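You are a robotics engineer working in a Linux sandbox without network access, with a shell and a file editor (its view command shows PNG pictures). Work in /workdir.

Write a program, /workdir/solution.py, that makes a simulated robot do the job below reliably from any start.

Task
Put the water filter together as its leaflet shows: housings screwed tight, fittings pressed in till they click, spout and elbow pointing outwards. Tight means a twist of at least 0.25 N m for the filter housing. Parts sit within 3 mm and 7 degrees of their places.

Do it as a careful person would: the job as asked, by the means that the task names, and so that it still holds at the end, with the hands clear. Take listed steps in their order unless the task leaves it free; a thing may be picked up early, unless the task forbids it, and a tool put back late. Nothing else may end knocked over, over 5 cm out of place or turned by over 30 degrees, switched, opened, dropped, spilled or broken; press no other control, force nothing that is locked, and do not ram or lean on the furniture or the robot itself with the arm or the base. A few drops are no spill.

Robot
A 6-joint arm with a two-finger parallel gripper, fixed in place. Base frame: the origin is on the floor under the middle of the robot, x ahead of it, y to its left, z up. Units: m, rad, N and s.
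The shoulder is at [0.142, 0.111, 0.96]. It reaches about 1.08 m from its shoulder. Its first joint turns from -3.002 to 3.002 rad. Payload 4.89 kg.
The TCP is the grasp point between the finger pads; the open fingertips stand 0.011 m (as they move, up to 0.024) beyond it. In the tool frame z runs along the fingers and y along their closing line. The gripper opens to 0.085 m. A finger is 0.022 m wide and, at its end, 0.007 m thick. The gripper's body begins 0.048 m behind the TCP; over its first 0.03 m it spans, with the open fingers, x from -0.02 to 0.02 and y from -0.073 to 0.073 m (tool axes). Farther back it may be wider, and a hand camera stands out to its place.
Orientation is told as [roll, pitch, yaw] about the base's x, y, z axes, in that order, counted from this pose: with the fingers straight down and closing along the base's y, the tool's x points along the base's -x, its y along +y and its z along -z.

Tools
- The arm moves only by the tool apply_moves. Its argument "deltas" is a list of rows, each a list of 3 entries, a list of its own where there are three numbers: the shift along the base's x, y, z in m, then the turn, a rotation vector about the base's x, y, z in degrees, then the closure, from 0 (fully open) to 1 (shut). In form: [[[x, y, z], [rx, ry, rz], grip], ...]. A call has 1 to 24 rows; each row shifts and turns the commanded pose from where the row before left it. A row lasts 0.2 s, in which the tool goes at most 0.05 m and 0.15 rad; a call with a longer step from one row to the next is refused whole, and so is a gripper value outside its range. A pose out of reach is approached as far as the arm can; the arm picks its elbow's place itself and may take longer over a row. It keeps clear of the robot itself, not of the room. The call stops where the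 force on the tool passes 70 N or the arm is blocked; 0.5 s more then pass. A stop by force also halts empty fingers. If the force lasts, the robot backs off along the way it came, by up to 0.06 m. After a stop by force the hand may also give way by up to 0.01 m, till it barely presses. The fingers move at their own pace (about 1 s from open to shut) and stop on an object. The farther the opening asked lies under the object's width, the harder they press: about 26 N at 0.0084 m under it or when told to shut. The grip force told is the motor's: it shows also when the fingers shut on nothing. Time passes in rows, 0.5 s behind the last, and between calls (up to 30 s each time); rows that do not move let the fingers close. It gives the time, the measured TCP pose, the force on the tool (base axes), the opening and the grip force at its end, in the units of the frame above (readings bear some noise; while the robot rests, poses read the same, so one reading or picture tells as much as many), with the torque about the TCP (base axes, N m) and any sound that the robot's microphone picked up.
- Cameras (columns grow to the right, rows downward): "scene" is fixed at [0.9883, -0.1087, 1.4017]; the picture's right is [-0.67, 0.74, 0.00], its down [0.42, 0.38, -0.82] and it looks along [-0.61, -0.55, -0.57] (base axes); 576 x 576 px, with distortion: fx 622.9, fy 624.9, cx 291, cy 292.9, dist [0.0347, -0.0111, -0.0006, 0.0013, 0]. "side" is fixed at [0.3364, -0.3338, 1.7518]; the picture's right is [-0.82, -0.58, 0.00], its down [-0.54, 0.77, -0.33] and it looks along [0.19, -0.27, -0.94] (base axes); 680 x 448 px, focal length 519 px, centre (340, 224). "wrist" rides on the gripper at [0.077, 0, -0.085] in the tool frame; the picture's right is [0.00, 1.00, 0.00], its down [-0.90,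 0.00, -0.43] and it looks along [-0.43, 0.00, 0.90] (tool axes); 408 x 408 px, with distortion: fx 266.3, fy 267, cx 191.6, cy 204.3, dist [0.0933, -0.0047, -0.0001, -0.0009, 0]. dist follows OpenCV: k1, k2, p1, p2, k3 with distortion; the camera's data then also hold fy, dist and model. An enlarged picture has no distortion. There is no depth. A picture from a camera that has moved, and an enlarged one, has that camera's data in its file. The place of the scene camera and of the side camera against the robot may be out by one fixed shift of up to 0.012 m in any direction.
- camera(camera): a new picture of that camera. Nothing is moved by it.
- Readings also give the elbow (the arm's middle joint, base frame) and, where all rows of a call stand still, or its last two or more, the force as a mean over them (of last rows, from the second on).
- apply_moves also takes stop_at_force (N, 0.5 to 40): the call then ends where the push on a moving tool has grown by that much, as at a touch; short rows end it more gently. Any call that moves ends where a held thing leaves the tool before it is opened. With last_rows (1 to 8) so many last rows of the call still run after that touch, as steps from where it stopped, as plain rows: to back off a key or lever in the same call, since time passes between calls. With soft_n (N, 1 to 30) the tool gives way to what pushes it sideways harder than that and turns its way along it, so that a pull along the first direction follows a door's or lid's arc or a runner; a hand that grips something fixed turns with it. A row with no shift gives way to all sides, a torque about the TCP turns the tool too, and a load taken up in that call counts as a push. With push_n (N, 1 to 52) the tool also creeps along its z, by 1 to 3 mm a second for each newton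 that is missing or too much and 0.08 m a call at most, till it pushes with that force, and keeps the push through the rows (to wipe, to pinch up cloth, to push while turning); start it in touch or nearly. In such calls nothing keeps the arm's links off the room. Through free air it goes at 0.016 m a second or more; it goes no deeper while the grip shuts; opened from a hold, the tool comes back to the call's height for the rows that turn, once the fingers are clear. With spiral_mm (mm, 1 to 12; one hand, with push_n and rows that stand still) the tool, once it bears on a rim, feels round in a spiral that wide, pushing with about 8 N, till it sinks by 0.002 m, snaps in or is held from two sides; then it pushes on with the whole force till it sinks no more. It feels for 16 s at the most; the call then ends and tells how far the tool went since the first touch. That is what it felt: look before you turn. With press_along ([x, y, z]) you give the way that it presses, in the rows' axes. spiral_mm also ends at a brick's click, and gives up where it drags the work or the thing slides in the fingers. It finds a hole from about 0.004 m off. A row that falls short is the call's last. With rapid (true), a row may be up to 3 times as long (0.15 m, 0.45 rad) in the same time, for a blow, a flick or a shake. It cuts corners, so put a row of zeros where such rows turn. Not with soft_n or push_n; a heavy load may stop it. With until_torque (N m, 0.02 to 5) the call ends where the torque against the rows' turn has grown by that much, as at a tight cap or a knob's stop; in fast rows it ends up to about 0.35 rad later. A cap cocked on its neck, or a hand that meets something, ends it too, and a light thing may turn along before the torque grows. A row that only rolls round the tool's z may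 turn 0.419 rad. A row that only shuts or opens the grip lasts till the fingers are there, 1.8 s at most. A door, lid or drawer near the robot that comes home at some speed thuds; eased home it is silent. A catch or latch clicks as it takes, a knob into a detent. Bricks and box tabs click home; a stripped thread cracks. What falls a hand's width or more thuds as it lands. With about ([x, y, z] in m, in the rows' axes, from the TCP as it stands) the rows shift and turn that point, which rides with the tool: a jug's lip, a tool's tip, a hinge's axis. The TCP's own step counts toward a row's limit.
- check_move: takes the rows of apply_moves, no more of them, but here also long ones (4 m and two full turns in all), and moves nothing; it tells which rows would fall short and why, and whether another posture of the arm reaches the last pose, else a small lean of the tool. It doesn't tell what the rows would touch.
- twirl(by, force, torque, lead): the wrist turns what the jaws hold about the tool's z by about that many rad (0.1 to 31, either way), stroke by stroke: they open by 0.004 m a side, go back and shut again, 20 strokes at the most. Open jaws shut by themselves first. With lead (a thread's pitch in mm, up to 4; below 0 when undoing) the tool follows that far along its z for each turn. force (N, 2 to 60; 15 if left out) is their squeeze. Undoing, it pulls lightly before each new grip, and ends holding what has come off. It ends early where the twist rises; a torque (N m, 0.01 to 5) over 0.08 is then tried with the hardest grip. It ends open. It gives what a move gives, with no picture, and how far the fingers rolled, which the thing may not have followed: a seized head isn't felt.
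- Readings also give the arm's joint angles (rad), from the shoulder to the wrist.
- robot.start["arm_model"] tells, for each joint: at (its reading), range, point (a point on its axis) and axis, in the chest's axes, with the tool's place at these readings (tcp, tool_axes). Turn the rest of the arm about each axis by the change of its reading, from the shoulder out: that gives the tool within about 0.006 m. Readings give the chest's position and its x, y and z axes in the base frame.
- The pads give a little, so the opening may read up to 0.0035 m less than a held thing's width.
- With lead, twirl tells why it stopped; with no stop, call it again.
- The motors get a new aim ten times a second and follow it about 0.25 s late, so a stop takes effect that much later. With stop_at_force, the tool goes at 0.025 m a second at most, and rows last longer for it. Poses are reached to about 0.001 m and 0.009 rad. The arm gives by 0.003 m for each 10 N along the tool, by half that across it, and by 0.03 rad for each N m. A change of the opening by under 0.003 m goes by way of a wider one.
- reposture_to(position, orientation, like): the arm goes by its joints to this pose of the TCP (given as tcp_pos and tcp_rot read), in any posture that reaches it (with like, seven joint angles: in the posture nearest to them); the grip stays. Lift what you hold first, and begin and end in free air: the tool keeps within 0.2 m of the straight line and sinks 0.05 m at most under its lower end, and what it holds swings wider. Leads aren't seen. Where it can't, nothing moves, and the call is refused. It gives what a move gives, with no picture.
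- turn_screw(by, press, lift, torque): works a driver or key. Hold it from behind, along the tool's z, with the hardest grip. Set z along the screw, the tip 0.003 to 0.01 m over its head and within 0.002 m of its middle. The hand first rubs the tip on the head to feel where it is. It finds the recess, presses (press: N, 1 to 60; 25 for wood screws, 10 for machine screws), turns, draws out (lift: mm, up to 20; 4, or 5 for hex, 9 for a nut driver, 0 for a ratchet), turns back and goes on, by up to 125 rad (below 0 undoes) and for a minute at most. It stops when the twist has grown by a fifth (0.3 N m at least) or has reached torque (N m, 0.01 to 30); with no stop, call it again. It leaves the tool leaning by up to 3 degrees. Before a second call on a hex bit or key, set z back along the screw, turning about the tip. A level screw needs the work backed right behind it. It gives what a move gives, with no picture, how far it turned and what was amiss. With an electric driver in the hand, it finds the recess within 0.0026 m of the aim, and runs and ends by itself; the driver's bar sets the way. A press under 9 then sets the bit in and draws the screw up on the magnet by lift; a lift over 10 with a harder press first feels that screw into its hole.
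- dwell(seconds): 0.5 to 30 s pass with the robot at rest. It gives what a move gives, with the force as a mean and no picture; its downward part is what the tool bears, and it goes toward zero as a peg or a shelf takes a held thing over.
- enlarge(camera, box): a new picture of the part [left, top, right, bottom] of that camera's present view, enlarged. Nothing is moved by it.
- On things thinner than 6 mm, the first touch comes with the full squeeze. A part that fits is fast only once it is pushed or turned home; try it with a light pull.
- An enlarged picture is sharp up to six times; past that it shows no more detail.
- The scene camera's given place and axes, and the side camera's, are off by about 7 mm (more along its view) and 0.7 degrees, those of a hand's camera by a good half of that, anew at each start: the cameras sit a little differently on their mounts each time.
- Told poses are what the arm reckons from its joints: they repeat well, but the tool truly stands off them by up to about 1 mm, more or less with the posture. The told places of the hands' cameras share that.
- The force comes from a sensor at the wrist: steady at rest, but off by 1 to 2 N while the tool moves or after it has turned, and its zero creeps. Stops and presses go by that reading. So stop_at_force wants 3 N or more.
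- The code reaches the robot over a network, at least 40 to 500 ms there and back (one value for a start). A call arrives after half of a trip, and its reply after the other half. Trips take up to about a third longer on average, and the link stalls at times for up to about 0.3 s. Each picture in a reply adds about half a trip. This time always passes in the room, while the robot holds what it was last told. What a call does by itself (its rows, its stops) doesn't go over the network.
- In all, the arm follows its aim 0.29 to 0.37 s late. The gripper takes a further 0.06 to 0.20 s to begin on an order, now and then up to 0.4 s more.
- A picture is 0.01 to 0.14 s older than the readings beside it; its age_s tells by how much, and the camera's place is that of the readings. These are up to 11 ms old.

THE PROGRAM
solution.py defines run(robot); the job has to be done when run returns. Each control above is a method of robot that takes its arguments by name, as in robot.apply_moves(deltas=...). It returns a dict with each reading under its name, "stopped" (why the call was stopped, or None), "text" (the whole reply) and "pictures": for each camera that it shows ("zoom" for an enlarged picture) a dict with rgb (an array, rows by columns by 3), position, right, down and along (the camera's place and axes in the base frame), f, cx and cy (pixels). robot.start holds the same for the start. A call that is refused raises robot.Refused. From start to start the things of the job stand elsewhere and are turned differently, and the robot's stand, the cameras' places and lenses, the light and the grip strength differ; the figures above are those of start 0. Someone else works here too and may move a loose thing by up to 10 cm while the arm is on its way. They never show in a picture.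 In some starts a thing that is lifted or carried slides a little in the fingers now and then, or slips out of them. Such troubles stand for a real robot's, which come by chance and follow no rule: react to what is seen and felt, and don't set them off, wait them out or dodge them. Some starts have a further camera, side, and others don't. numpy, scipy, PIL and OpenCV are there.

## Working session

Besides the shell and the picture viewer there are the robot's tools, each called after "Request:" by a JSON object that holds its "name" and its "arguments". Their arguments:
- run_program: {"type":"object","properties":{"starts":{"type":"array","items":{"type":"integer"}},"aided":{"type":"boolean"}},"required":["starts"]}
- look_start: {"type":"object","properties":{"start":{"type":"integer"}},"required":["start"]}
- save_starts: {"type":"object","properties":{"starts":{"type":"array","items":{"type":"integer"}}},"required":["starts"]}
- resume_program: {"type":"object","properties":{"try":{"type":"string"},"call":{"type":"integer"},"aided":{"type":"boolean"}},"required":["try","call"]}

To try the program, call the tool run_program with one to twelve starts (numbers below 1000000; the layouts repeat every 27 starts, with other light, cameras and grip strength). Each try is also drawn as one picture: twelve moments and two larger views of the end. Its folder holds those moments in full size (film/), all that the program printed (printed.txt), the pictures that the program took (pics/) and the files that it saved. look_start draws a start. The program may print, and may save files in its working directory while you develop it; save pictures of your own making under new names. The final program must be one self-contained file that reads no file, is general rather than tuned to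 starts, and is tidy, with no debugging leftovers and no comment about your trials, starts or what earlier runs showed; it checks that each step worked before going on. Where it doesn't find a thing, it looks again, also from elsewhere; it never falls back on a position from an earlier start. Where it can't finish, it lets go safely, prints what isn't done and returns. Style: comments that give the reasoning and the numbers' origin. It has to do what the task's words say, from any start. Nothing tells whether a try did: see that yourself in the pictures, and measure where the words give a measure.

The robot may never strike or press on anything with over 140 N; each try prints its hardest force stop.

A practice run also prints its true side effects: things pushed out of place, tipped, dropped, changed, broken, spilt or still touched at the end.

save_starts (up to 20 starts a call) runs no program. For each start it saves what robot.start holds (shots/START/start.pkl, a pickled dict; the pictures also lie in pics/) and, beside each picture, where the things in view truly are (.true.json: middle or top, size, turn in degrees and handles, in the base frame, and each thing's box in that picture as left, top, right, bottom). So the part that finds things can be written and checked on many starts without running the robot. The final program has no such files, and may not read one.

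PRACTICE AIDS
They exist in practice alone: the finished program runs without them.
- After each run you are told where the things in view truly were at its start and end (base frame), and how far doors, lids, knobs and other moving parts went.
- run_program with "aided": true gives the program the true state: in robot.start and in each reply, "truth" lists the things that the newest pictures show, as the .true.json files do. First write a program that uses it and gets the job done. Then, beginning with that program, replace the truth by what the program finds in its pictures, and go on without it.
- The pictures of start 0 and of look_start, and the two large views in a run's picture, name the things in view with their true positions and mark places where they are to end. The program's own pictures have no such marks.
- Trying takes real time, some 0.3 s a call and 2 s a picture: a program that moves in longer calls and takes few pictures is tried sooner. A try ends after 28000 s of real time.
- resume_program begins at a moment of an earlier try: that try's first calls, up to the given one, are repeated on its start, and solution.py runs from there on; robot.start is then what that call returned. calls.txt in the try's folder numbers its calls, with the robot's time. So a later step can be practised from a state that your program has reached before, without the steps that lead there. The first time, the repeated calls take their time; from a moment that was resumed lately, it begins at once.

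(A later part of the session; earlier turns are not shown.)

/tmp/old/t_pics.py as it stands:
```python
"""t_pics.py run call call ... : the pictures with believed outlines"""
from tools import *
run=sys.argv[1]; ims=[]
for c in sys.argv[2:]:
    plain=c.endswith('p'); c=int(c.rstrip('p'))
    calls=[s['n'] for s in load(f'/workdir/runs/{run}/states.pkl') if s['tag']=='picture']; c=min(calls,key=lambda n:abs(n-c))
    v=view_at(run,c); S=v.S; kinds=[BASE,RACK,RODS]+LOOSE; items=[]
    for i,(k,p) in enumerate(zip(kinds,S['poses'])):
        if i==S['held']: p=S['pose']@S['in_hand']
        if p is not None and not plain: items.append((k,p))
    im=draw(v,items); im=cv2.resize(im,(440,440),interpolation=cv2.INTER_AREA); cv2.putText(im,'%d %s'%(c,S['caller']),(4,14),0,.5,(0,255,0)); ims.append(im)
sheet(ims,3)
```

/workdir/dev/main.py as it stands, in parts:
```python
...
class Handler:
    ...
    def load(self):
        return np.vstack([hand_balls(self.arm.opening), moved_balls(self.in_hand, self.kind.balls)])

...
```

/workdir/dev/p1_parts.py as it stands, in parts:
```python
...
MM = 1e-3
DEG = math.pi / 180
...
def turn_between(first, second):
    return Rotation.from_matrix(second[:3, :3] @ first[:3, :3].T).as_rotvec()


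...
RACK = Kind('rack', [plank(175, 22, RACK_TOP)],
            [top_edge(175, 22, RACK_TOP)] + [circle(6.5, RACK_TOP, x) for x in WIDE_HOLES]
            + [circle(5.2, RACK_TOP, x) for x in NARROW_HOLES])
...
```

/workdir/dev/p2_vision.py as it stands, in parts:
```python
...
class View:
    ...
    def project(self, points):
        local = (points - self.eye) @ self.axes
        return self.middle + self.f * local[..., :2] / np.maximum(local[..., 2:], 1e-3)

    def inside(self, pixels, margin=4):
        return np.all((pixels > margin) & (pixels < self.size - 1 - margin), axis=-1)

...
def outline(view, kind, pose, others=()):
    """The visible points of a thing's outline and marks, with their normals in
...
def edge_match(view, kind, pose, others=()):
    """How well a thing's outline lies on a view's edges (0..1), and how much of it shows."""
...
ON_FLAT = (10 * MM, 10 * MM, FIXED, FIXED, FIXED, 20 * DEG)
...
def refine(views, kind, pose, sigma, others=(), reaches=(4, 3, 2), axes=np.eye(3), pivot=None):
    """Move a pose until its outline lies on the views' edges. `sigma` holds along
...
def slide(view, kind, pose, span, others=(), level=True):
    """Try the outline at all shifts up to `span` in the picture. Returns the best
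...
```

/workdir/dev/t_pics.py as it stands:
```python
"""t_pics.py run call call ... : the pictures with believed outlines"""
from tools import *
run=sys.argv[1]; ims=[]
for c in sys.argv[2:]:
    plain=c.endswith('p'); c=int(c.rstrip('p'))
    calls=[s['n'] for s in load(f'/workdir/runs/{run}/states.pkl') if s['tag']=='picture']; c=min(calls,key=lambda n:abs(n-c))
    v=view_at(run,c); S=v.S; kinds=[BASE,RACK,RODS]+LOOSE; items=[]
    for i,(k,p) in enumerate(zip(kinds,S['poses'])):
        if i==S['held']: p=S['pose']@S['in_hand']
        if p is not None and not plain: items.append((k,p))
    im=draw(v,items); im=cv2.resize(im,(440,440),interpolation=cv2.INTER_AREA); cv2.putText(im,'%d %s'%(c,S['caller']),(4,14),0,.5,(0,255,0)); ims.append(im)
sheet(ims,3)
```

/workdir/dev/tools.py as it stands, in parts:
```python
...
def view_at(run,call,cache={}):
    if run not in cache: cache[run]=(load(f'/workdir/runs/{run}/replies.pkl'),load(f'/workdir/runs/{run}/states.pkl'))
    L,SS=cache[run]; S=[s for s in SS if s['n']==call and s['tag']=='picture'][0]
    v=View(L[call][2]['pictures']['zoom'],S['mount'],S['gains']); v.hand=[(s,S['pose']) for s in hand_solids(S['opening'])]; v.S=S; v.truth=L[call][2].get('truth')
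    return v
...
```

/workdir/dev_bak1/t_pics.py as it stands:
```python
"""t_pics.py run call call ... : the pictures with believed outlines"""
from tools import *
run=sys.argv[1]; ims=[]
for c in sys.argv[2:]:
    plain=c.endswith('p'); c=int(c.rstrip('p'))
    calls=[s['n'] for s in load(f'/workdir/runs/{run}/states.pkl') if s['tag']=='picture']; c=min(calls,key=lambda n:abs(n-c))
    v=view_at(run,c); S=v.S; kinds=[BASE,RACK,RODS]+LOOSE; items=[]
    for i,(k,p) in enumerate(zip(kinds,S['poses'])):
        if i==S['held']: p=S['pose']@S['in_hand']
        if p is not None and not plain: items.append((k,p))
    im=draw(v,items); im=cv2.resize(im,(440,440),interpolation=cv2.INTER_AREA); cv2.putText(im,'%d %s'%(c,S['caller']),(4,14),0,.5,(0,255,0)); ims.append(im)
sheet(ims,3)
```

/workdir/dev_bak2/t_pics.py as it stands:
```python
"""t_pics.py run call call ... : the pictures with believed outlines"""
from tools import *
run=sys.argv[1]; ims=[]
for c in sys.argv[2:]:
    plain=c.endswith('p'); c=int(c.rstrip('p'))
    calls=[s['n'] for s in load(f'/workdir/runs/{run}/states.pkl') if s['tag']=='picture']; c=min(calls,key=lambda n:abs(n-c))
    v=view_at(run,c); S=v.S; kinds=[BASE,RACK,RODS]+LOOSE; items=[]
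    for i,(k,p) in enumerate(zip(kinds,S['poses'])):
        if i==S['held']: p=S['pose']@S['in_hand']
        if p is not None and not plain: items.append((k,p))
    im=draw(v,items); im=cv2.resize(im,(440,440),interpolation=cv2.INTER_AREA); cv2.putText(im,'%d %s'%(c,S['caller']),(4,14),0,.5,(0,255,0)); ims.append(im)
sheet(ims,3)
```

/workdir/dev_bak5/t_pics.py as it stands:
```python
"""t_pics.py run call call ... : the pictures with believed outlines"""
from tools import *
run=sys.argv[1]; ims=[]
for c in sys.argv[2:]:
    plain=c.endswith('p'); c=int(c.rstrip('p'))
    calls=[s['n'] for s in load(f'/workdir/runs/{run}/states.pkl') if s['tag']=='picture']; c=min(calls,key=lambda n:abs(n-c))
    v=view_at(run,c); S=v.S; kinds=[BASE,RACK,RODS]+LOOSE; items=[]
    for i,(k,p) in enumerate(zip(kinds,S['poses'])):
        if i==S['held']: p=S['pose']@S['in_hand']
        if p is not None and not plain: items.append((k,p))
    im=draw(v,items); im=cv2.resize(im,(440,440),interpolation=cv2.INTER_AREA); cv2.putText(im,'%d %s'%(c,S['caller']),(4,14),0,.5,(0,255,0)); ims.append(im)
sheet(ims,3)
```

```bash
cd /workdir/dev; python3 - <<'E'
from tools import *
SS=load('/workdir/runs/037_start87/states.pkl'); L=load('/workdir/runs/037_start87/replies.pkl')
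for s in SS:
    if s['tag']!='picture' or s['poses'][1] is None or s['n']<40: continue
    try: v=view_at('037_start87',s['n'])
    except Exception as e: continue
    p=s['poses'][1]
    sh=outline(v,RACK,p,[])[2]
    if sh>0.25 and v.inside(v.project(p[:3,3]),-50):
        sc,q=slide(v,RACK,p,25*MM); q=refine([v],RACK,q,ON_FLAT,(),(6,4,3,2))
        print(s['n'],s['caller'],'%.2f'%sh,'%.2f'%edge_match(v,RACK,p)[0],'%.2f'%edge_match(v,RACK,q)[0],((q-p)[:2,3]*1e3).round(1),round(turn_between(p,q)[2]/DEG,1))
E
sed -n '/^RACK/,/^$/p' p1_parts.py; grep -n "def find_rack" -A22 p2_vision.py; grep -n "rack" p4_b_plan.py
```

```text
56 look 0.47 0.42 0.46 [1.5 0.5] -0.4
86 look 0.31 0.42 0.41 [ 0.4 -1.2] 1.8
88 look 0.34 0.39 0.43 [ 1.3 -1. ] -0.2
159 look 0.48 0.53 0.70 [ 1.7 -0.5] 0.2
162 look 0.52 0.32 0.78 [-0.3 -0.8] -0.1
165 take 0.56 0.19 0.74 [ 0.8 -1.4] 0.1
256 take 0.31 0.41 0.73 [ 0.9 -0.9] -0.0
320 look 0.49 0.61 0.67 [1.1 0.2] 0.0
322 look 0.45 0.45 0.89 [ 0.6 -0.8] -0.0
324 look 0.42 0.42 0.65 [-0.1  0.9] -0.2
331 look 0.26 0.55 0.59 [ 0.7 -0.9] 0.2
335 look 0.48 0.22 0.57 [1.3 0.9] -0.4
340 take 0.27 0.48 0.61 [0.7 0.4] 0.4
363 look 0.34 0.61 0.59 [ 1.4 -0. ] -0.0
395 look 0.28 0.40 0.65 [ 0.4 -0.9] -0.1
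397 look 0.40 0.53 0.58 [ 2.3 -1.3] 0.7
399 look 0.42 0.52 0.75 [-0.1 -0.8] -0.1
401 look 0.55 0.26 0.59 [1.  1.2] -0.1
404 take 0.46 0.69 0.77 [ 1.4 -0.1] -0.0
405 take 0.44 0.70 0.80 [ 1.4 -0.1] -0.0
410 look_in_hand 0.36 0.15 0.75 [ 2.1 -3.5] 0.8
421 look_in_hand 0.40 0.18 0.68 [ 2.1 -3. ] 0.8
427 look 0.34 0.27 0.66 [ 1.6 -2.9] 0.9
431 look 0.55 0.12 0.63 [ 1.8 -2.3] 0.7
433 look 0.41 0.16 0.78 [ 0.4 -3.3] 0.7
436 take 0.30 0.12 0.76 [ 1.2 -3.8] 0.7
437 take 0.30 0.10 0.77 [ 1.2 -3.7] 0.7
480 look 0.29 0.11 0.63 [ -1.4 -11.6] 0.3
482 look 0.62 0.10 0.63 [  1.1 -10.8] 0.4
513 take 0.30 0.13 0.21 [  6.3 -18.3] 0.3
578 take 0.26 0.14 0.73 [ -0.9 -12.5] 0.6
588 line_up 0.25 0.04 0.66 [  2.6 -11.8] 0.9
593 line_up 0.26 0.04 0.73 [  0.4 -11. ] 0.9
598 line_up 0.25 0.04 0.58 [  7.9 -12.7] 0.8
603 line_up 0.26 0.05 0.64 [  1.3 -12.1] 1.0
608 line_up 0.25 0.06 0.58 [  2.4 -12.4] 0.8
613 line_up 0.26 0.05 0.67 [  2.1 -11.7] 1.0
618 line_up 0.25 0.04 0.61 [  1.7 -12.4] 0.8
623 line_up 0.26 0.04 0.69 [ -0.  -11.5] 1.0
628 line_up 0.26 0.05 0.64 [  9.4 -11.9] 0.8
633 line_up 0.26 0.05 0.67 [ 17.5 -11.2] 0.7
653 look 0.28 0.06 0.59 [ -0. -11.] 0.2
665 take 0.34 0.18 0.38 [ -7.8 -19.2] 0.3
737 look 0.26 0.03 0.69 [  0.4 -11.3] 0.5
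745 look 0.43 0.05 0.62 [ -0.5 -10.1] 0.2
762 line_up 0.30 0.08 0.74 [  5.1 -11.8] 1.1
767 line_up 0.30 0.10 0.76 [ -0.5 -12.9] 1.1
772 line_up 0.30 0.08 0.78 [ -0.2 -12.5] 1.2
777 line_up 0.30 0.07 0.74 [  0.  -12.9] 1.2
782 line_up 0.30 0.09 0.81 [ -0.2 -12.1] 1.2
787 line_up 0.30 0.06 0.70 [ -0.4 -14. ] 1.4
792 line_up 0.30 0.05 0.75 [  1.1 -12.6] 1.2
797 line_up 0.30 0.05 0.73 [  0.2 -13.3] 1.1
802 line_up 0.30 0.04 0.78 [  0.1 -11.9] 1.1
807 line_up 0.30 0.08 0.78 [  1.1 -12.2] 1.0
812 line_up 0.30 0.07 0.76 [ -0.1 -12.8] 1.1
827 look 0.27 0.05 0.61 [ -0.2 -11.4] 0.2
839 take 0.33 0.25 0.40 [ -7.5 -19.9] 0.3
869 line_up 0.26 0.07 0.61 [ -0.8 -11.4] 0.4
889 line_up 0.25 0.12 0.63 [ -0.8 -10.9] 0.2
899 line_up 0.25 0.07 0.64 [ -0.8 -11.1] 0.4
926 look_in_hand 0.63 0.07 0.55 [  2.  -11.4] -0.0
933 look 0.90 0.07 0.65 [ -0.3 -11. ] 0.4
940 take 0.34 0.26 0.36 [ -6.7 -20.2] 0.3
1016 look 0.27 0.05 0.65 [ -0.4 -11.4] 0.3
1028 take 0.32 0.24 0.46 [ -7.1 -21.6] 0.2
1103 look 0.27 0.05 0.62 [ -0.2 -11.5] 0.3
1125 line_up 0.25 0.04 0.66 [  1.4 -12.2] 1.0
1130 line_up 0.26 0.05 0.62 [ 19.1 -11.3] 1.0
1135 line_up 0.26 0.05 0.68 [  8.5 -11.1] 0.8
1140 line_up 0.26 0.06 0.62 [ 23.8 -12.3] 0.7
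1145 line_up 0.25 0.06 0.63 [  9.5 -11.8] 1.0
1150 line_up 0.26 0.05 0.58 [  5.5 -12.6] 1.2
1155 line_up 0.25 0.05 0.65 [  3.  -12.2] 0.9
1160 line_up 0.26 0.04 0.63 [  3.6 -12.2] 0.8
1165 line_up 0.26 0.04 0.66 [ 14.5 -11.2] 0.9
1170 line_up 0.25 0.04 0.65 [  2.3 -12.1] 0.8
1175 line_up 0.25 0.05 0.64 [  1.6 -12.8] 0.9
1188 look 0.25 0.04 0.60 [ -0.3 -11.5] 0.3
1190 look 0.27 0.04 0.61 [ -0.1 -11.4] 0.2
1202 take 0.33 0.22 0.55 [ -7.  -12.7] 0.4
RACK_TOP, BLOCK_TOP, CARTRIDGE_TOP = 21.0, 30.0, 98.0
NECKS = {'yellow': (-88, 27), 'black': (0, 27), 'green': (88, 27)}
PORTS = {'blue': (-110, -40), 'black': (-55, -40), 'red': (0, -40),
         'orange': (55, -40), 'steel': (110, -40)}
WIDE_HOLES, NARROW_HOLES = (-156, -104, -52), (0, 52, 104, 156)  # x along the rack
HOUSING_FOOT, THREAD, PITCH = 35.0, 6.0, 3.0  # a tight housing's height, and its thread
STEM, BUNG_STEM = 14.2, 9.0  # all fittings plug in with the same stem
STANDING, ON_SIDE, ON_HEAD = (0, 0), (90, 0), (180, 0)
LIGHT = 4.0  # N; the touch with which a part is laid down
BY_STEM = Grip(9.2, 1.5, 13, (0, 90, 180, 270), bears=LIGHT)

RACK = Kind('rack', [plank(175, 22, RACK_TOP)],
            [top_edge(175, 22, RACK_TOP)] + [circle(6.5, RACK_TOP, x) for x in WIDE_HOLES]
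            + [circle(5.2, RACK_TOP, x) for x in NARROW_HOLES])
BLOCK = Kind('spout block', [plank(37.5, 30, BLOCK_TOP)], [top_edge(37.5, 30, BLOCK_TOP)],
             is_round=False)
# The next job's board of upright rods stands close beside the mat.
RODS = Kind('board of rods',
            [plank(55, 84, 22)] + [lathe([(6, 22), (6, top)], paint, at_mm(x, y), (0, 0))
                                   for x in (-30, 30) for y, top, paint in
                                   ((-60, 134, 'green'), (0, 134, 'green'), (60, 174, None))],
            [top_edge(55, 84, 22)], is_round=False)
CARTRIDGES = {'yellow': make_cartridge('sediment cartridge', 'yellow'),
              'black': make_cartridge('carbon cartridge', 'black'),
              'green': make_cartridge('mineral cartridge', 'green')}
SEAL = Kind('seal', [lathe([(27.3, 0), (27.3, 5.5)], 'red', ends=(0.93, 0.93), bore=23.4)],
            [circle(23.4, 5.5)], grips=[Grip(54.5, 0, 5.8)])
BUNG = Kind('bung', [lathe([(5.1, 0), (6, 1), (6, BUNG_STEM)], 'sky'),
                     lathe([(10, BUNG_STEM), (11, 10), (11, 18), (10, 19)], 'sky', ends=(0.8, 0.7))],
            grips=[Grip(21.8, 10, 18), Grip(12, 1.5, 8.5, bears=LIGHT)],
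            rests=[STANDING, (62, 0), ON_SIDE, ON_HEAD], stem=BUNG_STEM)
HOUSING = Kind('housing', [lathe([(27.5, 0), (27.5, 12.5)], None),
                           lathe([(27.8, 12.5), (27.8, 121.3)], 'glass', ends=(0, 0)),
                           lathe([(28.6, 121.3), (28.6, 133.8), (25.5, 137)], 'steel', ends=(0, 0.7))],
               [circle(27.5, 12.5), circle(28.6, 121.3)],
               grips=[Grip(56.3, 116, 134), Grip(55.6, 64, 92), Grip(55.6, 26, 54)],
               rests=[STANDING, ON_SIDE], clarity=0.85)
METER = Kind('pressure meter',
             [stem(None), lathe([(8, STEM), (8, 20.5)], None),
              lathe([(12, 20.5), (16.5, 24.7), (16.5, 38), (14.7, 39)], 'black', ends=(0, 0))],
             [circle(14.7, 39)], [('white', circle(8, 39.1, count=8))],
             [Grip(33, 24.7, 38), BY_STEM], [STANDING, ON_SIDE, (62, 0), ON_HEAD], stem=STEM)
STOPPER = Kind('flush stopper',
               [stem('red'), lathe([(8, STEM), (9.3, 16.3), (9.3, 30.5), (8, 32)], 'red')],
               grips=[Grip(18.4, 16.3, 30.5), BY_STEM], rests=[STANDING, ON_SIDE, ON_HEAD], stem=STEM)
VALVE = Kind('valve',
             [stem('orange'), lathe([(11.8, STEM), (13.8, 16), (13.8, 31.7), (11.7, 34)], 'orange')],
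             grips=[Grip(27, 16, 31.7), BY_STEM], rests=[STANDING, ON_SIDE, ON_HEAD], stem=STEM)
# The elbow's arm and the spout's bow point along their +x.
ARM_AXIS = frame((0, 0, 30.3 * MM), pitch=90 * DEG)
ELBOW = Kind('inlet elbow',
             [stem('blue'), lathe([(9.45, STEM), (9.45, 37.4), (6.3, 40.6)], 'blue'),
              lathe([(8, 5), (8, 26)], 'blue', ARM_AXIS, (0, 0))],
             [place(ARM_AXIS, circle(6.6, 29))],
             grips=[Grip(19, 16, 37, (0, 180)), Grip(35.5, 24, 36.5, (90, 270), at_mm(8.3, 0)), BY_STEM],
             rests=[STANDING, ON_HEAD, (0, 90), (0, -90)], is_round=False, stem=STEM)
BOW = [(0, 49.8), (0, 156.5), (9.5, 172), (23, 180.5), (51, 180.5), (65, 174), (71.5, 160.5), (70.5, 139)]
BOW_AXIS = frame((0, 0, 180.5 * MM), pitch=90 * DEG)
SPOUT_FOOT = Kind('foot', [stem(None), lathe([(10, STEM), (10, 46.8), (7, 49.8)], 'steel', ends=(0, 0))],
                  [circle(10, 46.8)], clarity=0.85)
SPOUT_BOW = Kind('bow', pipe(BOW[1:], 6, 'steel'), clarity=0.85)
SPOUT = Kind('spout', SPOUT_FOOT.solids + pipe(BOW, 6, 'steel'), SPOUT_FOOT.marks,
             grips=[Grip(12, 134, 158, (0, 180)), Grip(12, 22, 46, (0, 180), BOW_AXIS, bears=6),
                    Grip(12, 76, 104, (60, 90, 120, 240, 270, 300)),
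                    Grip(12, 26, 48, (20, 40, 140, 160, 200, 220, 320, 340), BOW_AXIS, bears=6),
                    # These serve to fetch a spout that lies where its middle is hard to get at.
                    Grip(12, 130, 156, (90, 270), bears=LIGHT), Grip(12, 24, 50, (90, 270), BOW_AXIS, LIGHT),
                    Grip(12, 140, 160, (90, 270), at_mm(71, 0), LIGHT), Grip(12, 52, 76, (90, 270), bears=LIGHT)],
             rests=[STANDING, (0, 91.7), (0, -91.7)], is_round=False, stem=STEM, clarity=0.85)
483:def find_rack(views, base):
484-    """The rack's pose, with +y towards the base, or None. It is found by its row
485-    of dark holes, 52 mm apart, since its wood is much like the bench's."""
486-    pitch, best, found = 52 * MM, 0.4, None
487-    for view in views:
488-        grey = cv2.GaussianBlur(view.rgb.mean(axis=2).astype(np.float32), (0, 0), 0.9)
489-        size = int(22 * MM * view.scale(base[:3, 3]))
490-        pits = grey < 0.75 * cv2.morphologyEx(grey, cv2.MORPH_CLOSE, np.ones((size, size)))
491-        spots = np.reshape(blobs(view, pits, TABLE + RACK_TOP * MM, 0.3e-4, 2.5e-4), (-1, 3))
492-        rows = {}
493-        for first, second in itertools.combinations(spots, 2):
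494-            if abs(norm(second - first) - pitch) < 3 * MM:
495-                x, y, _ = place(inv(frame(first, heading(second - first))), spots).T
496-                count = np.round(x / pitch)
497-                in_row = (np.hypot(x - count * pitch, y) < 4 * MM) & (np.abs(count) < 7)
498-                if in_row.sum() >= 4:
499-                    rows[tuple(np.flatnonzero(in_row))] = spots[in_row][np.argsort(x[in_row])]
500-        for row in sorted(rows.values(), key=len)[-4:]:
501-            along = frame(row[0] - RACK_TOP * MM * UP, heading(row[-1] - row[0]))
502-            for missing in range(7 - round(norm(row[-1] - row[0]) / pitch)):
503-                pose = along @ at_mm(156 - 52 * missing, 0)
504-                if place(inv(pose), base[:3, 3])[1] < 0:
505-                    pose = pose @ frame(yaw=math.pi)
20:# bow points, so in the rack, which is close to the bench's edge, it points at the mat.
250:        in the rack's frame."""
253:            there = place(self.bench.rack.pose, spot)
267:        """Seats where the part can stand upright for a while. The rack has holes for the
271:            return [Seat(bench.rack, frame(spot)) for spot in self.free_spots()]
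273:        seats = [Seat(bench.rack, at_mm(x, 0, RACK_TOP - sink), sink, 6, yaws=INWARDS if kind is SPOUT else ANY_WAY)
277:        obstacles = bench.obstacles([self.thing, bench.rack, bench.block])
282:        return [Seat(self.bench.rack, frame(spot, yaw * DEG) @ rest, yaws=AIMED)
347:            now, then = place(inv(self.bench.rack.pose), [self.thing.centre, self.thing.centre + shift])[:, 1]
365:        shifts = [far * way for way in circle(1, 0, count=24) @ self.bench.rack.pose[:3, :3].T
```

```bash
cd /workdir/dev; sed -n 148,164p ../runs/037_start87/log.txt | sed 's/  */ /g' | cut -c1-170; python3 t_pics.py 037_start87 401 405 408 410 421 433 437 440 443; cp ../m.png ../m2.png;  python3 t_pics.py 037_start94 121 125 126 131 138 140 150 151 155
```

```text
 401 842 study housing True best 0.74 moved[-0.6 -0.2 1.5]err[-1.3 1.0 2.1] tilt 89/90
 401 842 take housing cost 2.7 0,0,-60,4 lean 29,60 play 0.006 -> ('filter base', '[88.0 27.0 41.0]')
 410 858 hover [0.8 -1.4] open 56.2/56.3 settle [-0.2 0.2 -0.7] [0.1 0.8 0.3] score 0.56 err[-0.6 1.0 1.3] tilt 88/90
 414 867 watch best 0.75 slid [0.6 -1.6 0.1] [0.2 0.0 0.0] open 56.2 err[-1.0 0.6 0.0] tilt 0/179
 415 867 sight [0.0 0.0]
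 417 871 TROUBLE in bring it met something over its seat
 421 880 watch best 0.76 slid [0.0 0.0 0.0] [-0.0 -0.0 0.0] open 56.2 err[-1.5 0.5 0.3] tilt 89/90
 423 884 press 4.0 left [1.2 -0.4 -1.4] F [0.3 -0.4 -0.1] []
 429 895 base best 0.74 [0.4 0.3] -0.1 err[-1.1 1.0 0.0] tilt 0/0
 433 904 study housing True best 0.79 moved[0.4 0.2 -1.5]err[-0.9 1.1 0.6] tilt 90/90
 433 904 take housing cost 3.9 1,0,-60,-7 lean 30,60 play 0.006 -> ('rack', '[250.0 50.0 0.0]')
 442 918 hover [-0.6 -0.6] open 56.2/55.6 settle [-0.5 -0.2 0.0] [-0.0 0.1 2.8] score 0.84 err[-0.9 0.7 0.6] tilt 90/90
 446 926 watch best 0.69 slid [0.0 0.0 0.0] [-0.0 0.0 -0.0] open 56.2 err[-0.1 0.6 -0.1] tilt 0/1
 448 930 press 4.0 left [0.1 -0.1 0.0] F [0.2 0.3 -0.2] []
 454 941 study housing True best 0.75 moved[-0.7 -0.0 0.0]err[-1.4 1.5 -0.5] tilt 0/0
 454 941 take housing cost 0.0 0,0,0,0 lean 0,0 play 0.006 -> ('filter base', '[88.0 27.0 41.0]')
 462 953 hover [0.3 -0.1] open 55.8/56.3 settle [-0.3 0.2 0.0] [0.7 -0.1 -0.3] score 0.68 err[-0.4 1.6 -0.5] tilt 1/0
```

View /workdir/m2.png

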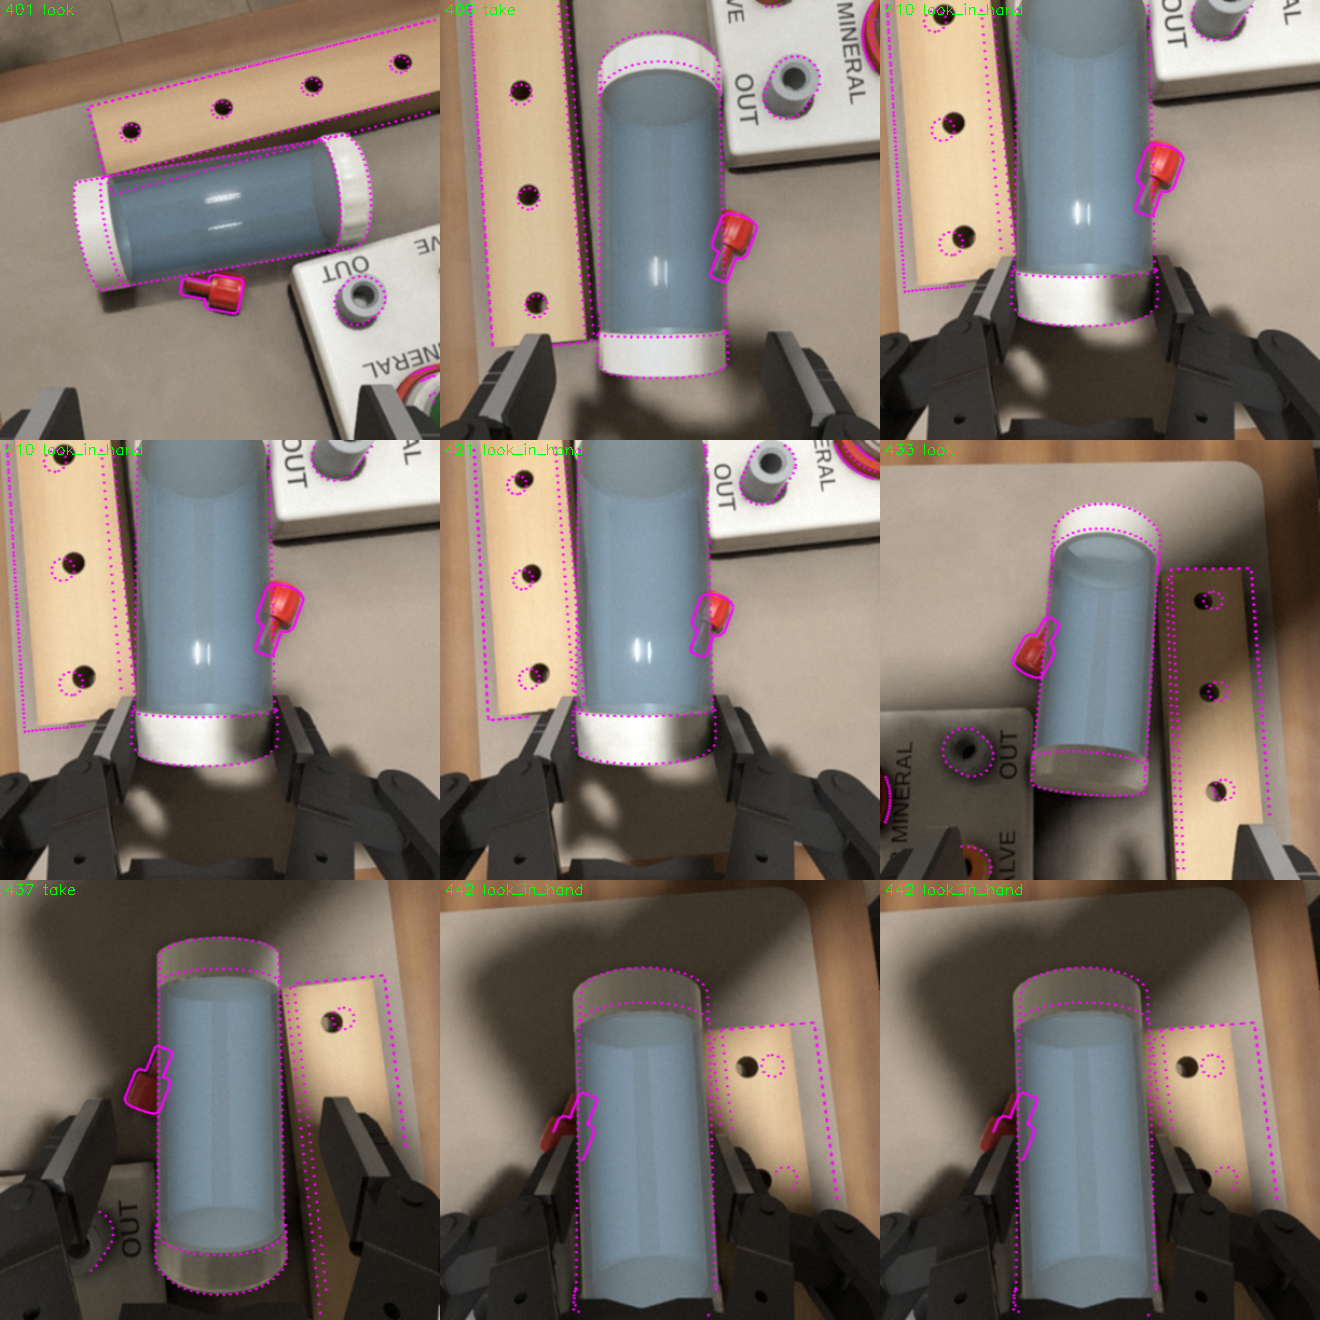

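View /workdir/m.png

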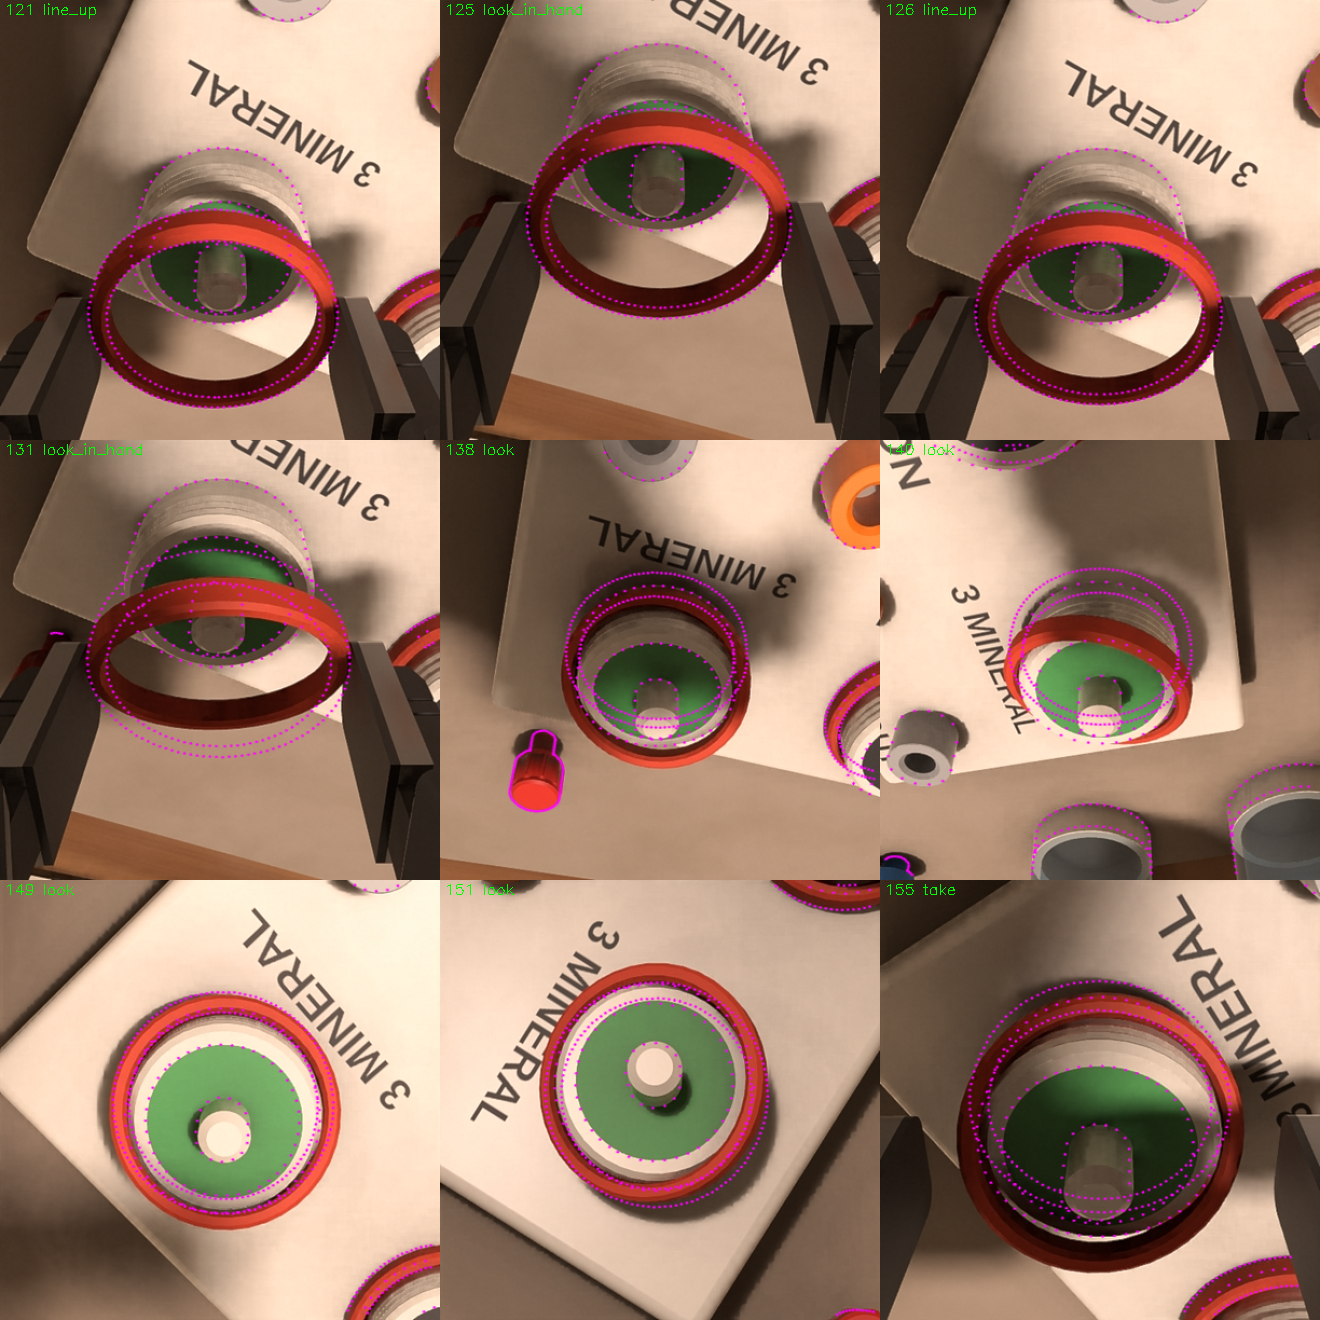

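```bash
cd /workdir/dev; python3 - <<'E'
from tools import *
L=load('/workdir/runs/037_start87/replies.pkl')
for n in [406,407,408,409,438,439,440,441,443]:
    r=L[n][2]; print(n,L[n][0],{k:v for k,v in L[n][1].items() if k!='deltas'},np.round(r.get('tcp_pos',0),4),r.get('ft_force'),r.get('opening'),r.get('stopped'))
E
sed -n '1,95p' p3_arm.py; sed -n '1,135p' p4_b_plan.py
```

```text
406 apply_moves {} [ 0.2594 -0.495   0.8339] [-2.3, 1.2, 0.3] 0.0683 None
407 apply_moves {'stop_at_force': 5} [ 0.2597 -0.4956  0.7862] [-0.3, -0.2, 0.0] 0.0683 None
408 apply_moves {'stop_at_force': 5} [ 0.2597 -0.4955  0.7774] [0.2, 0.3, 0.1] 0.0683 None
409 apply_moves {} [ 0.2593 -0.4955  0.7798] [0.7, 1.0, 5.4] 0.0562 None
438 apply_moves {} [ 0.3319 -0.5019  0.8315] [4.2, -3.5, -1.6] 0.0683 None
439 apply_moves {'stop_at_force': 5} [ 0.3321 -0.502   0.7835] [0.0, -0.2, 0.4] 0.0683 None
440 apply_moves {'stop_at_force': 5} [ 0.3321 -0.5022  0.7818] [-0.6, -0.1, 1.9] 0.0683 None
441 apply_moves {} [ 0.333  -0.5018  0.7845] [2.6, 1.6, 7.1] 0.0562 None
443 apply_moves {} [ 0.3318 -0.5022  0.7862] [0.2, 0.1, -1.8] 0.0562 None


# --------------------------------------------------------------------------
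# The hand and the arm
# --------------------------------------------------------------------------

FULL_OPEN = 0.0853
DOWN = np.diag([-1.0, 1.0, -1.0, 1.0])  # the tool's axes with the fingers straight down
# The hand camera in the tool frame, as the task gives it: its columns are the
# picture's right, its down and its line of sight.
CAMERA = frame((0.077, 0, -0.0844), pitch=-25.44 * DEG) @ frame(yaw=90 * DEG)
PAD_HALF, PAD_LENGTH = 11 * MM, 37.5 * MM
# Two lamps hang on the wall over the leaflet. A radius of 0.175 m takes in their shades,
# and 0.035 m are added because their place is reckoned in the rack's frame.
LAMP_AT, LAMP_RADIUS = (-0.21, 0.555, 0.56), 0.21


def fingertip(opening):
    """How far the fingertips stand beyond the TCP. They swing on links of 57 mm,
    from 24 mm when shut to 11 mm when open."""
    return 24 * MM - (57 * MM - math.sqrt((57 * MM) ** 2 - (opening / 2 - 5.5 * MM) ** 2))


def finger_pieces(opening):
    """Corner points (mm) of one finger, and the (y, z) ends of its two links."""
    inner, tip = opening / 2 / MM, fingertip(opening) / MM
    driver = (np.interp(opening, (0, 0.043, 0.085), (55, 63, 64)),
              np.interp(opening, (0, 0.043, 0.085), (-64, -74, -86)))
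    knuckle, heel = (inner + 6, tip - 43), (inner + 21, tip - 50)
    return inner, tip, [(knuckle, (12.7, -78), 13), (heel, driver, 7), (knuckle, heel, 7)]


@lru_cache(maxsize=None)
def hand_balls(opening):
    """The hand as balls (x, y, z, radius) in the tool frame, measured from
    pictures. The bulky pieces carry a margin of 3 mm in their radius."""
    inner, tip, links = finger_pieces(opening)
    across = (-11, -5.5, 0, 5.5, 11)
    pieces = [(lattice(across, (inner, inner + 7.5), tip - np.arange(0, 38, 6.2)), 0),
              (lattice(across, (inner + 13.5,), tip - np.arange(6, 44, 6.2)), 0)]
    for start, end, half in links:
        pieces += [(lattice((-half, 0, half), (y,), (z,)), 8)
                   for y, z in np.linspace(start, end, 3 if start[1] - end[1] < 10 else 6)]
    pieces += [(points * (1, -1, 1), radius) for points, radius in pieces]
    pieces += [(lattice((-12, 0, 12), (-16, -8, 0, 8, 16), (-53,)), 4),  # palm
               (lattice((-10, 10), (-30, 30), (-70, -84)), 12),
               (circle(30, -105, count=12), 11),
               (lattice((0,), (0,), range(-135, -261, -25)), 43),  # body and flange
               (lattice((-54, -42), (-16, 0, 16), (-86, -103, -120)), 6),  # cable box
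               (lattice((50, 62), (0,), (-108,)), 11),  # camera and its bracket
               (place(CAMERA, lattice((-11, 0, 11), (-11, 0, 11), (-24, -12, -1))), 6)]
    return np.vstack([np.column_stack([points, np.full(len(points), radius * MM)])
                      for points, radius in pieces])


@lru_cache(maxsize=None)
def sweep(width, play, back=0.0):
    """The hand's balls when it grips that width, is open by the play, and has backed out."""
    opened = hand_balls(width + 2 * play)
    return np.unique(np.vstack([hand_balls(width), opened, opened - (0, 0, back, 0)]), axis=0)


@lru_cache(maxsize=None)
def hand_solids(opening):
    """The fingers and their links as solids, for what they hide from the camera."""
    inner, tip, links = finger_pieces(opening)
    pieces = [lattice((-12, 12), (inner + 0.5, inner + 14), (tip + 1, tip - 45))]
    pieces += [np.vstack([lattice((-half - 7, half + 7), (y - 6, y + 7), (z - 7, z + 7))
                          for y, z in (start, end)]) for start, end, half in links]
    return [Solid(points * (1, side, 1)) for points in pieces for side in (1, -1)]


class Linkage:
    """Closed-form kinematics of the arm, in the posture that it starts in: three
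    parallel joints in an upright plane, then two wrist joints."""

    def __init__(self, start):
        model = start['arm_model']
        points = np.array(model['point']) + start['chest position']
        side, forward = np.array(model['axis'][1]), -np.array(model['axis'][5])
        tcp = np.add(model['tcp'], start['chest position'])
        self.shoulder = points[0]
        flat = [point - side * ((point - points[0]) @ side) for point in points]
        self.upper, self.fore = norm(flat[3] - flat[1]), norm(flat[4] - flat[3])
        self.offset = (points[5] - points[0]) @ side
        self.neck = (points[6] - points[5]) @ forward
        self.hand = (tcp - points[5]) @ np.array(model['tool_axes'])[:, 2]
        self.limits = np.delete(np.array(model['range']), 2, axis=0) + (0.08, -0.08)
        # check_move reports the robot's own body beyond these, and the hand meeting the
        # forearm. A straighter elbow gives way too easily, and the wrist is singular at 0.
        self.limits[[0, 2, 4]] = (-1.84, 1.9), (0.2, 2.45), (0.35, 2.5)
        self.lamp = None

    def joints(self, pose):
        """The joint angles for a tool pose, or None if it is out of reach."""


# --------------------------------------------------------------------------
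# Planning: how to hold a part so that it can be both taken and set down
# --------------------------------------------------------------------------

# The hand always comes and goes straight down and up, so only the poses at the two
# ends need checking. The arm is true to about 1 mm, and a fitted pose to 1 mm more.
SIDE_GAP, FLOOR_GAP = 2.5 * MM, 1.2 * MM
# The play between each open pad and the part, how far the hand backs out before it rises,
# and the cost of both, when taking a part and when letting go. Only the spout needs the
# later ones: fingers that close aslant on it need a wide play, and its bow overhangs them.
TAKING = ((6 * MM, 0.0, 0.0), (3.5 * MM, 0.0, 0.5), (15 * MM, 0.0, 0.3))
LEAVING = ((3.5 * MM, 0.0, 0.0), (15 * MM, 0.0, 0.3), (3.5 * MM, 55 * MM, 0.6))
LEANS = sorted({sign * lean for sign in (1, -1)
                for lean in (0, 8, 15, 22, 30, 38, 45, 53, 60, 75, 90, 105, 120, 128, 135, 150, 165, 180)})
PINCH_LEANS = [side + lean for side in (-90, 90) for lean in (-45, -30, -15, 0, 15, 30, 45)]
EASY = 4.0  # a transfer that costs more than this is worth a detour
# The ways in which a part may point in a seat, in degrees. A spout falls the way that its
# bow points, so in the rack, which is close to the bench's edge, it points at the mat.
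ANY_WAY, AIMED, INWARDS = range(0, 360, 15), (0,), range(30, 151, 15)
Hold = namedtuple('Hold', 'grip tool middle family cost')
End = namedtuple('End', 'cost pose play back')
Transfer = namedtuple('Transfer', 'cost hold source target seat')


class Seat:
    """A place for a part, at `offset` in a fixture's frame. The part has to go in
    by `depth` (mm) against up to `force`, and is looked at from the heights `stations`.
    It may be turned by any of the `yaws`."""

    def __init__(self, fixture, offset, depth=0.0, force=LIGHT, stations=(), yaws=ANY_WAY, clicks=False):
        self.fixture, self.offset, self.depth, self.force = fixture, offset, depth * MM, force
        self.yaws, self.clicks, self.filled = yaws, clicks, False
        self.stations = [height * MM for height in (*stations, depth + 18)]

    @property
    def pose(self):
        return self.fixture.pose @ self.offset

    def turns(self):
        """This seat aimed in some of its ways, 45 degrees apart."""
        return [Seat(self.fixture, self.offset @ frame(yaw=yaw * DEG), self.depth / MM, self.force, yaws=AIMED)
                for yaw in self.yaws if yaw % 45 == 0]

    def poses(self, kind):
        """All the poses that would do for a part."""
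        if kind.is_round:
            return likenesses(kind, self.pose)
        return [self.pose @ frame(yaw=yaw * DEG) for yaw in self.yaws]


def likenesses(kind, pose):
    """A pose and its turns about a round part's axis, as far as the fingers, which
    close along the part's y, stay about level."""
    if not kind.is_round:
        return [pose]
    if abs(pose[2, 2]) > 0.95:
        return [pose @ frame(yaw=yaw * DEG) for yaw in ANY_WAY]
    level = heading(pose[2, :2])
    return [pose @ frame(yaw=level), pose @ frame(yaw=level + math.pi)]


def floor_under(kind, pose):
    """The height that the fingertips have to keep above. A stem may be in a hole."""
    return place(pose, kind.points)[:, 2].min() + (kind.stem if stands(pose) else 0.0)


def pinches(kind):
    """Grips across the outermost points of a lying part, from any side. They serve
    to fetch it out from beside a wall, where no finger fits for a proper grip."""
    found = []
    for rest, yaw in itertools.product(kind.lying, range(0, 180, 5)):
        turned = frame(yaw=yaw * DEG) @ rest
        points = place(turned, kind.points) / MM
        first, second = (points[np.abs(points[:, 1] - end) < 0.3].mean(axis=0)
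                         for end in (points[:, 1].min(), points[:, 1].max()))
        along, width, rise = np.abs(second - first)
        # The line between the two points has to lie well within the friction's cone.
        if math.hypot(along, rise) < 0.35 * width and along < 12 and width < 60:
            middle = (*(first + second)[:2] / 2, min(first[2], second[2]))
            axes = inv(turned) @ frame(np.multiply(middle, MM), pitch=90 * DEG)
            found.append(Grip(round(width), -along / 2 - 2, along / 2 + 2, (0,), axes, LIGHT, along + 3.5))
    return found


def stem_view(eye):
    """The cost of watching the spout's stem from a point: infinite where the bow gets in
    between, and growing as the view gets too end-on to tell the collar's edges apart."""
    bow = [(solid, np.eye(4)) for solid in SPOUT.solids[3:]]
    if hidden(eye, np.vstack([circle(25, 0, count=8), circle(10, 45, count=8)]), bow).any():
        return math.inf
    return max(0.0, 1 - norm(eye[:2]) / (75 * MM))


@lru_cache(maxsize=None)
def holds(kind):
    """All ways to hold a part. The tool leans about its closing line, and the middle
    of the grip lies `aside` of the pads' centre line and `depth` from their tips."""
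    found = []
    asides, depths = lattice((0, -4, 4, -7, 7, -9.5, 9.5), (0, 0.7, 1.5, 2.2, 3, 4.5, 6, 8, 11, 15), (0,)).T[:2]
    for number, grip in enumerate([*kind.grips, *pinches(kind)]):
        line = place(grip.axes, np.outer(np.linspace(grip.low, grip.high, 25), UP))
        length, middle, tip = grip.high - grip.low, line.mean(axis=0), fingertip(grip.width)
        spots = np.column_stack([asides, 0 * asides, tip - depths])
        proper = number < len(kind.grips)
        for azimuth, lean in itertools.product(grip.azimuths[:1] if kind.is_round else grip.azimuths,
                                              LEANS if proper else PINCH_LEANS):
            turned = grip.axes @ frame(yaw=azimuth * DEG, pitch=lean * DEG) @ DOWN
            watched = kind is SPOUT and grip.bears > LIGHT
            view = stem_view(middle + turned[:3, :3] @ CAMERA[:3, 3]) if watched else 0.0
            if view == math.inf:
                continue
            x, _, z = (spots[:, None] + (line - middle) @ turned[:3, :3]).T
            contacts = length * np.mean((np.abs(x) < PAD_HALF) & (z < tip) & (z > tip - PAD_LENGTH), axis=0)
            # A long line of contact, well inside the pads, keeps a part from tipping or dropping.
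            costs = 1.5 * (1 - contacts / length) + 30 * np.abs(asides) + 20 * np.maximum(0, 8 * MM - depths)
            costs += view + (0.3 * number if grip.bears > LIGHT else 1.5)
            for spot, cost in zip(spots[contacts > grip.cover], costs[contacts > grip.cover]):
                tool = shifted(turned, middle - turned[:3, :3] @ spot - turned[:3, 3])
                found.append(Hold(grip, tool, middle, (number, azimuth, lean, spot[0]), cost))
    return found


def headroom(kind, pose, hold):
    """How far the hand has to rise from a part for its fingertips to clear it."""
    tips = place(pose @ hold.tool, [(x, 0, fingertip(hold.grip.width)) for x in (-PAD_HALF, PAD_HALF)])
    return place(pose, kind.points)[:, 2].max() - tips[:, 2].min() + 12 * MM


def passes(kind, pose, hold, play, back):
    """Whether the open hand, `back` from its grip, goes straight up past the part itself.
    Since the part's place is known well, the balls can do without their margin."""
    hand = moved_balls(pose @ hold.tool @ frame(-back * UP), hand_balls(hold.grip.width + 2 * play))
    hand[:, 3] = np.maximum(0, hand[:, 3] - 3 * MM)
```

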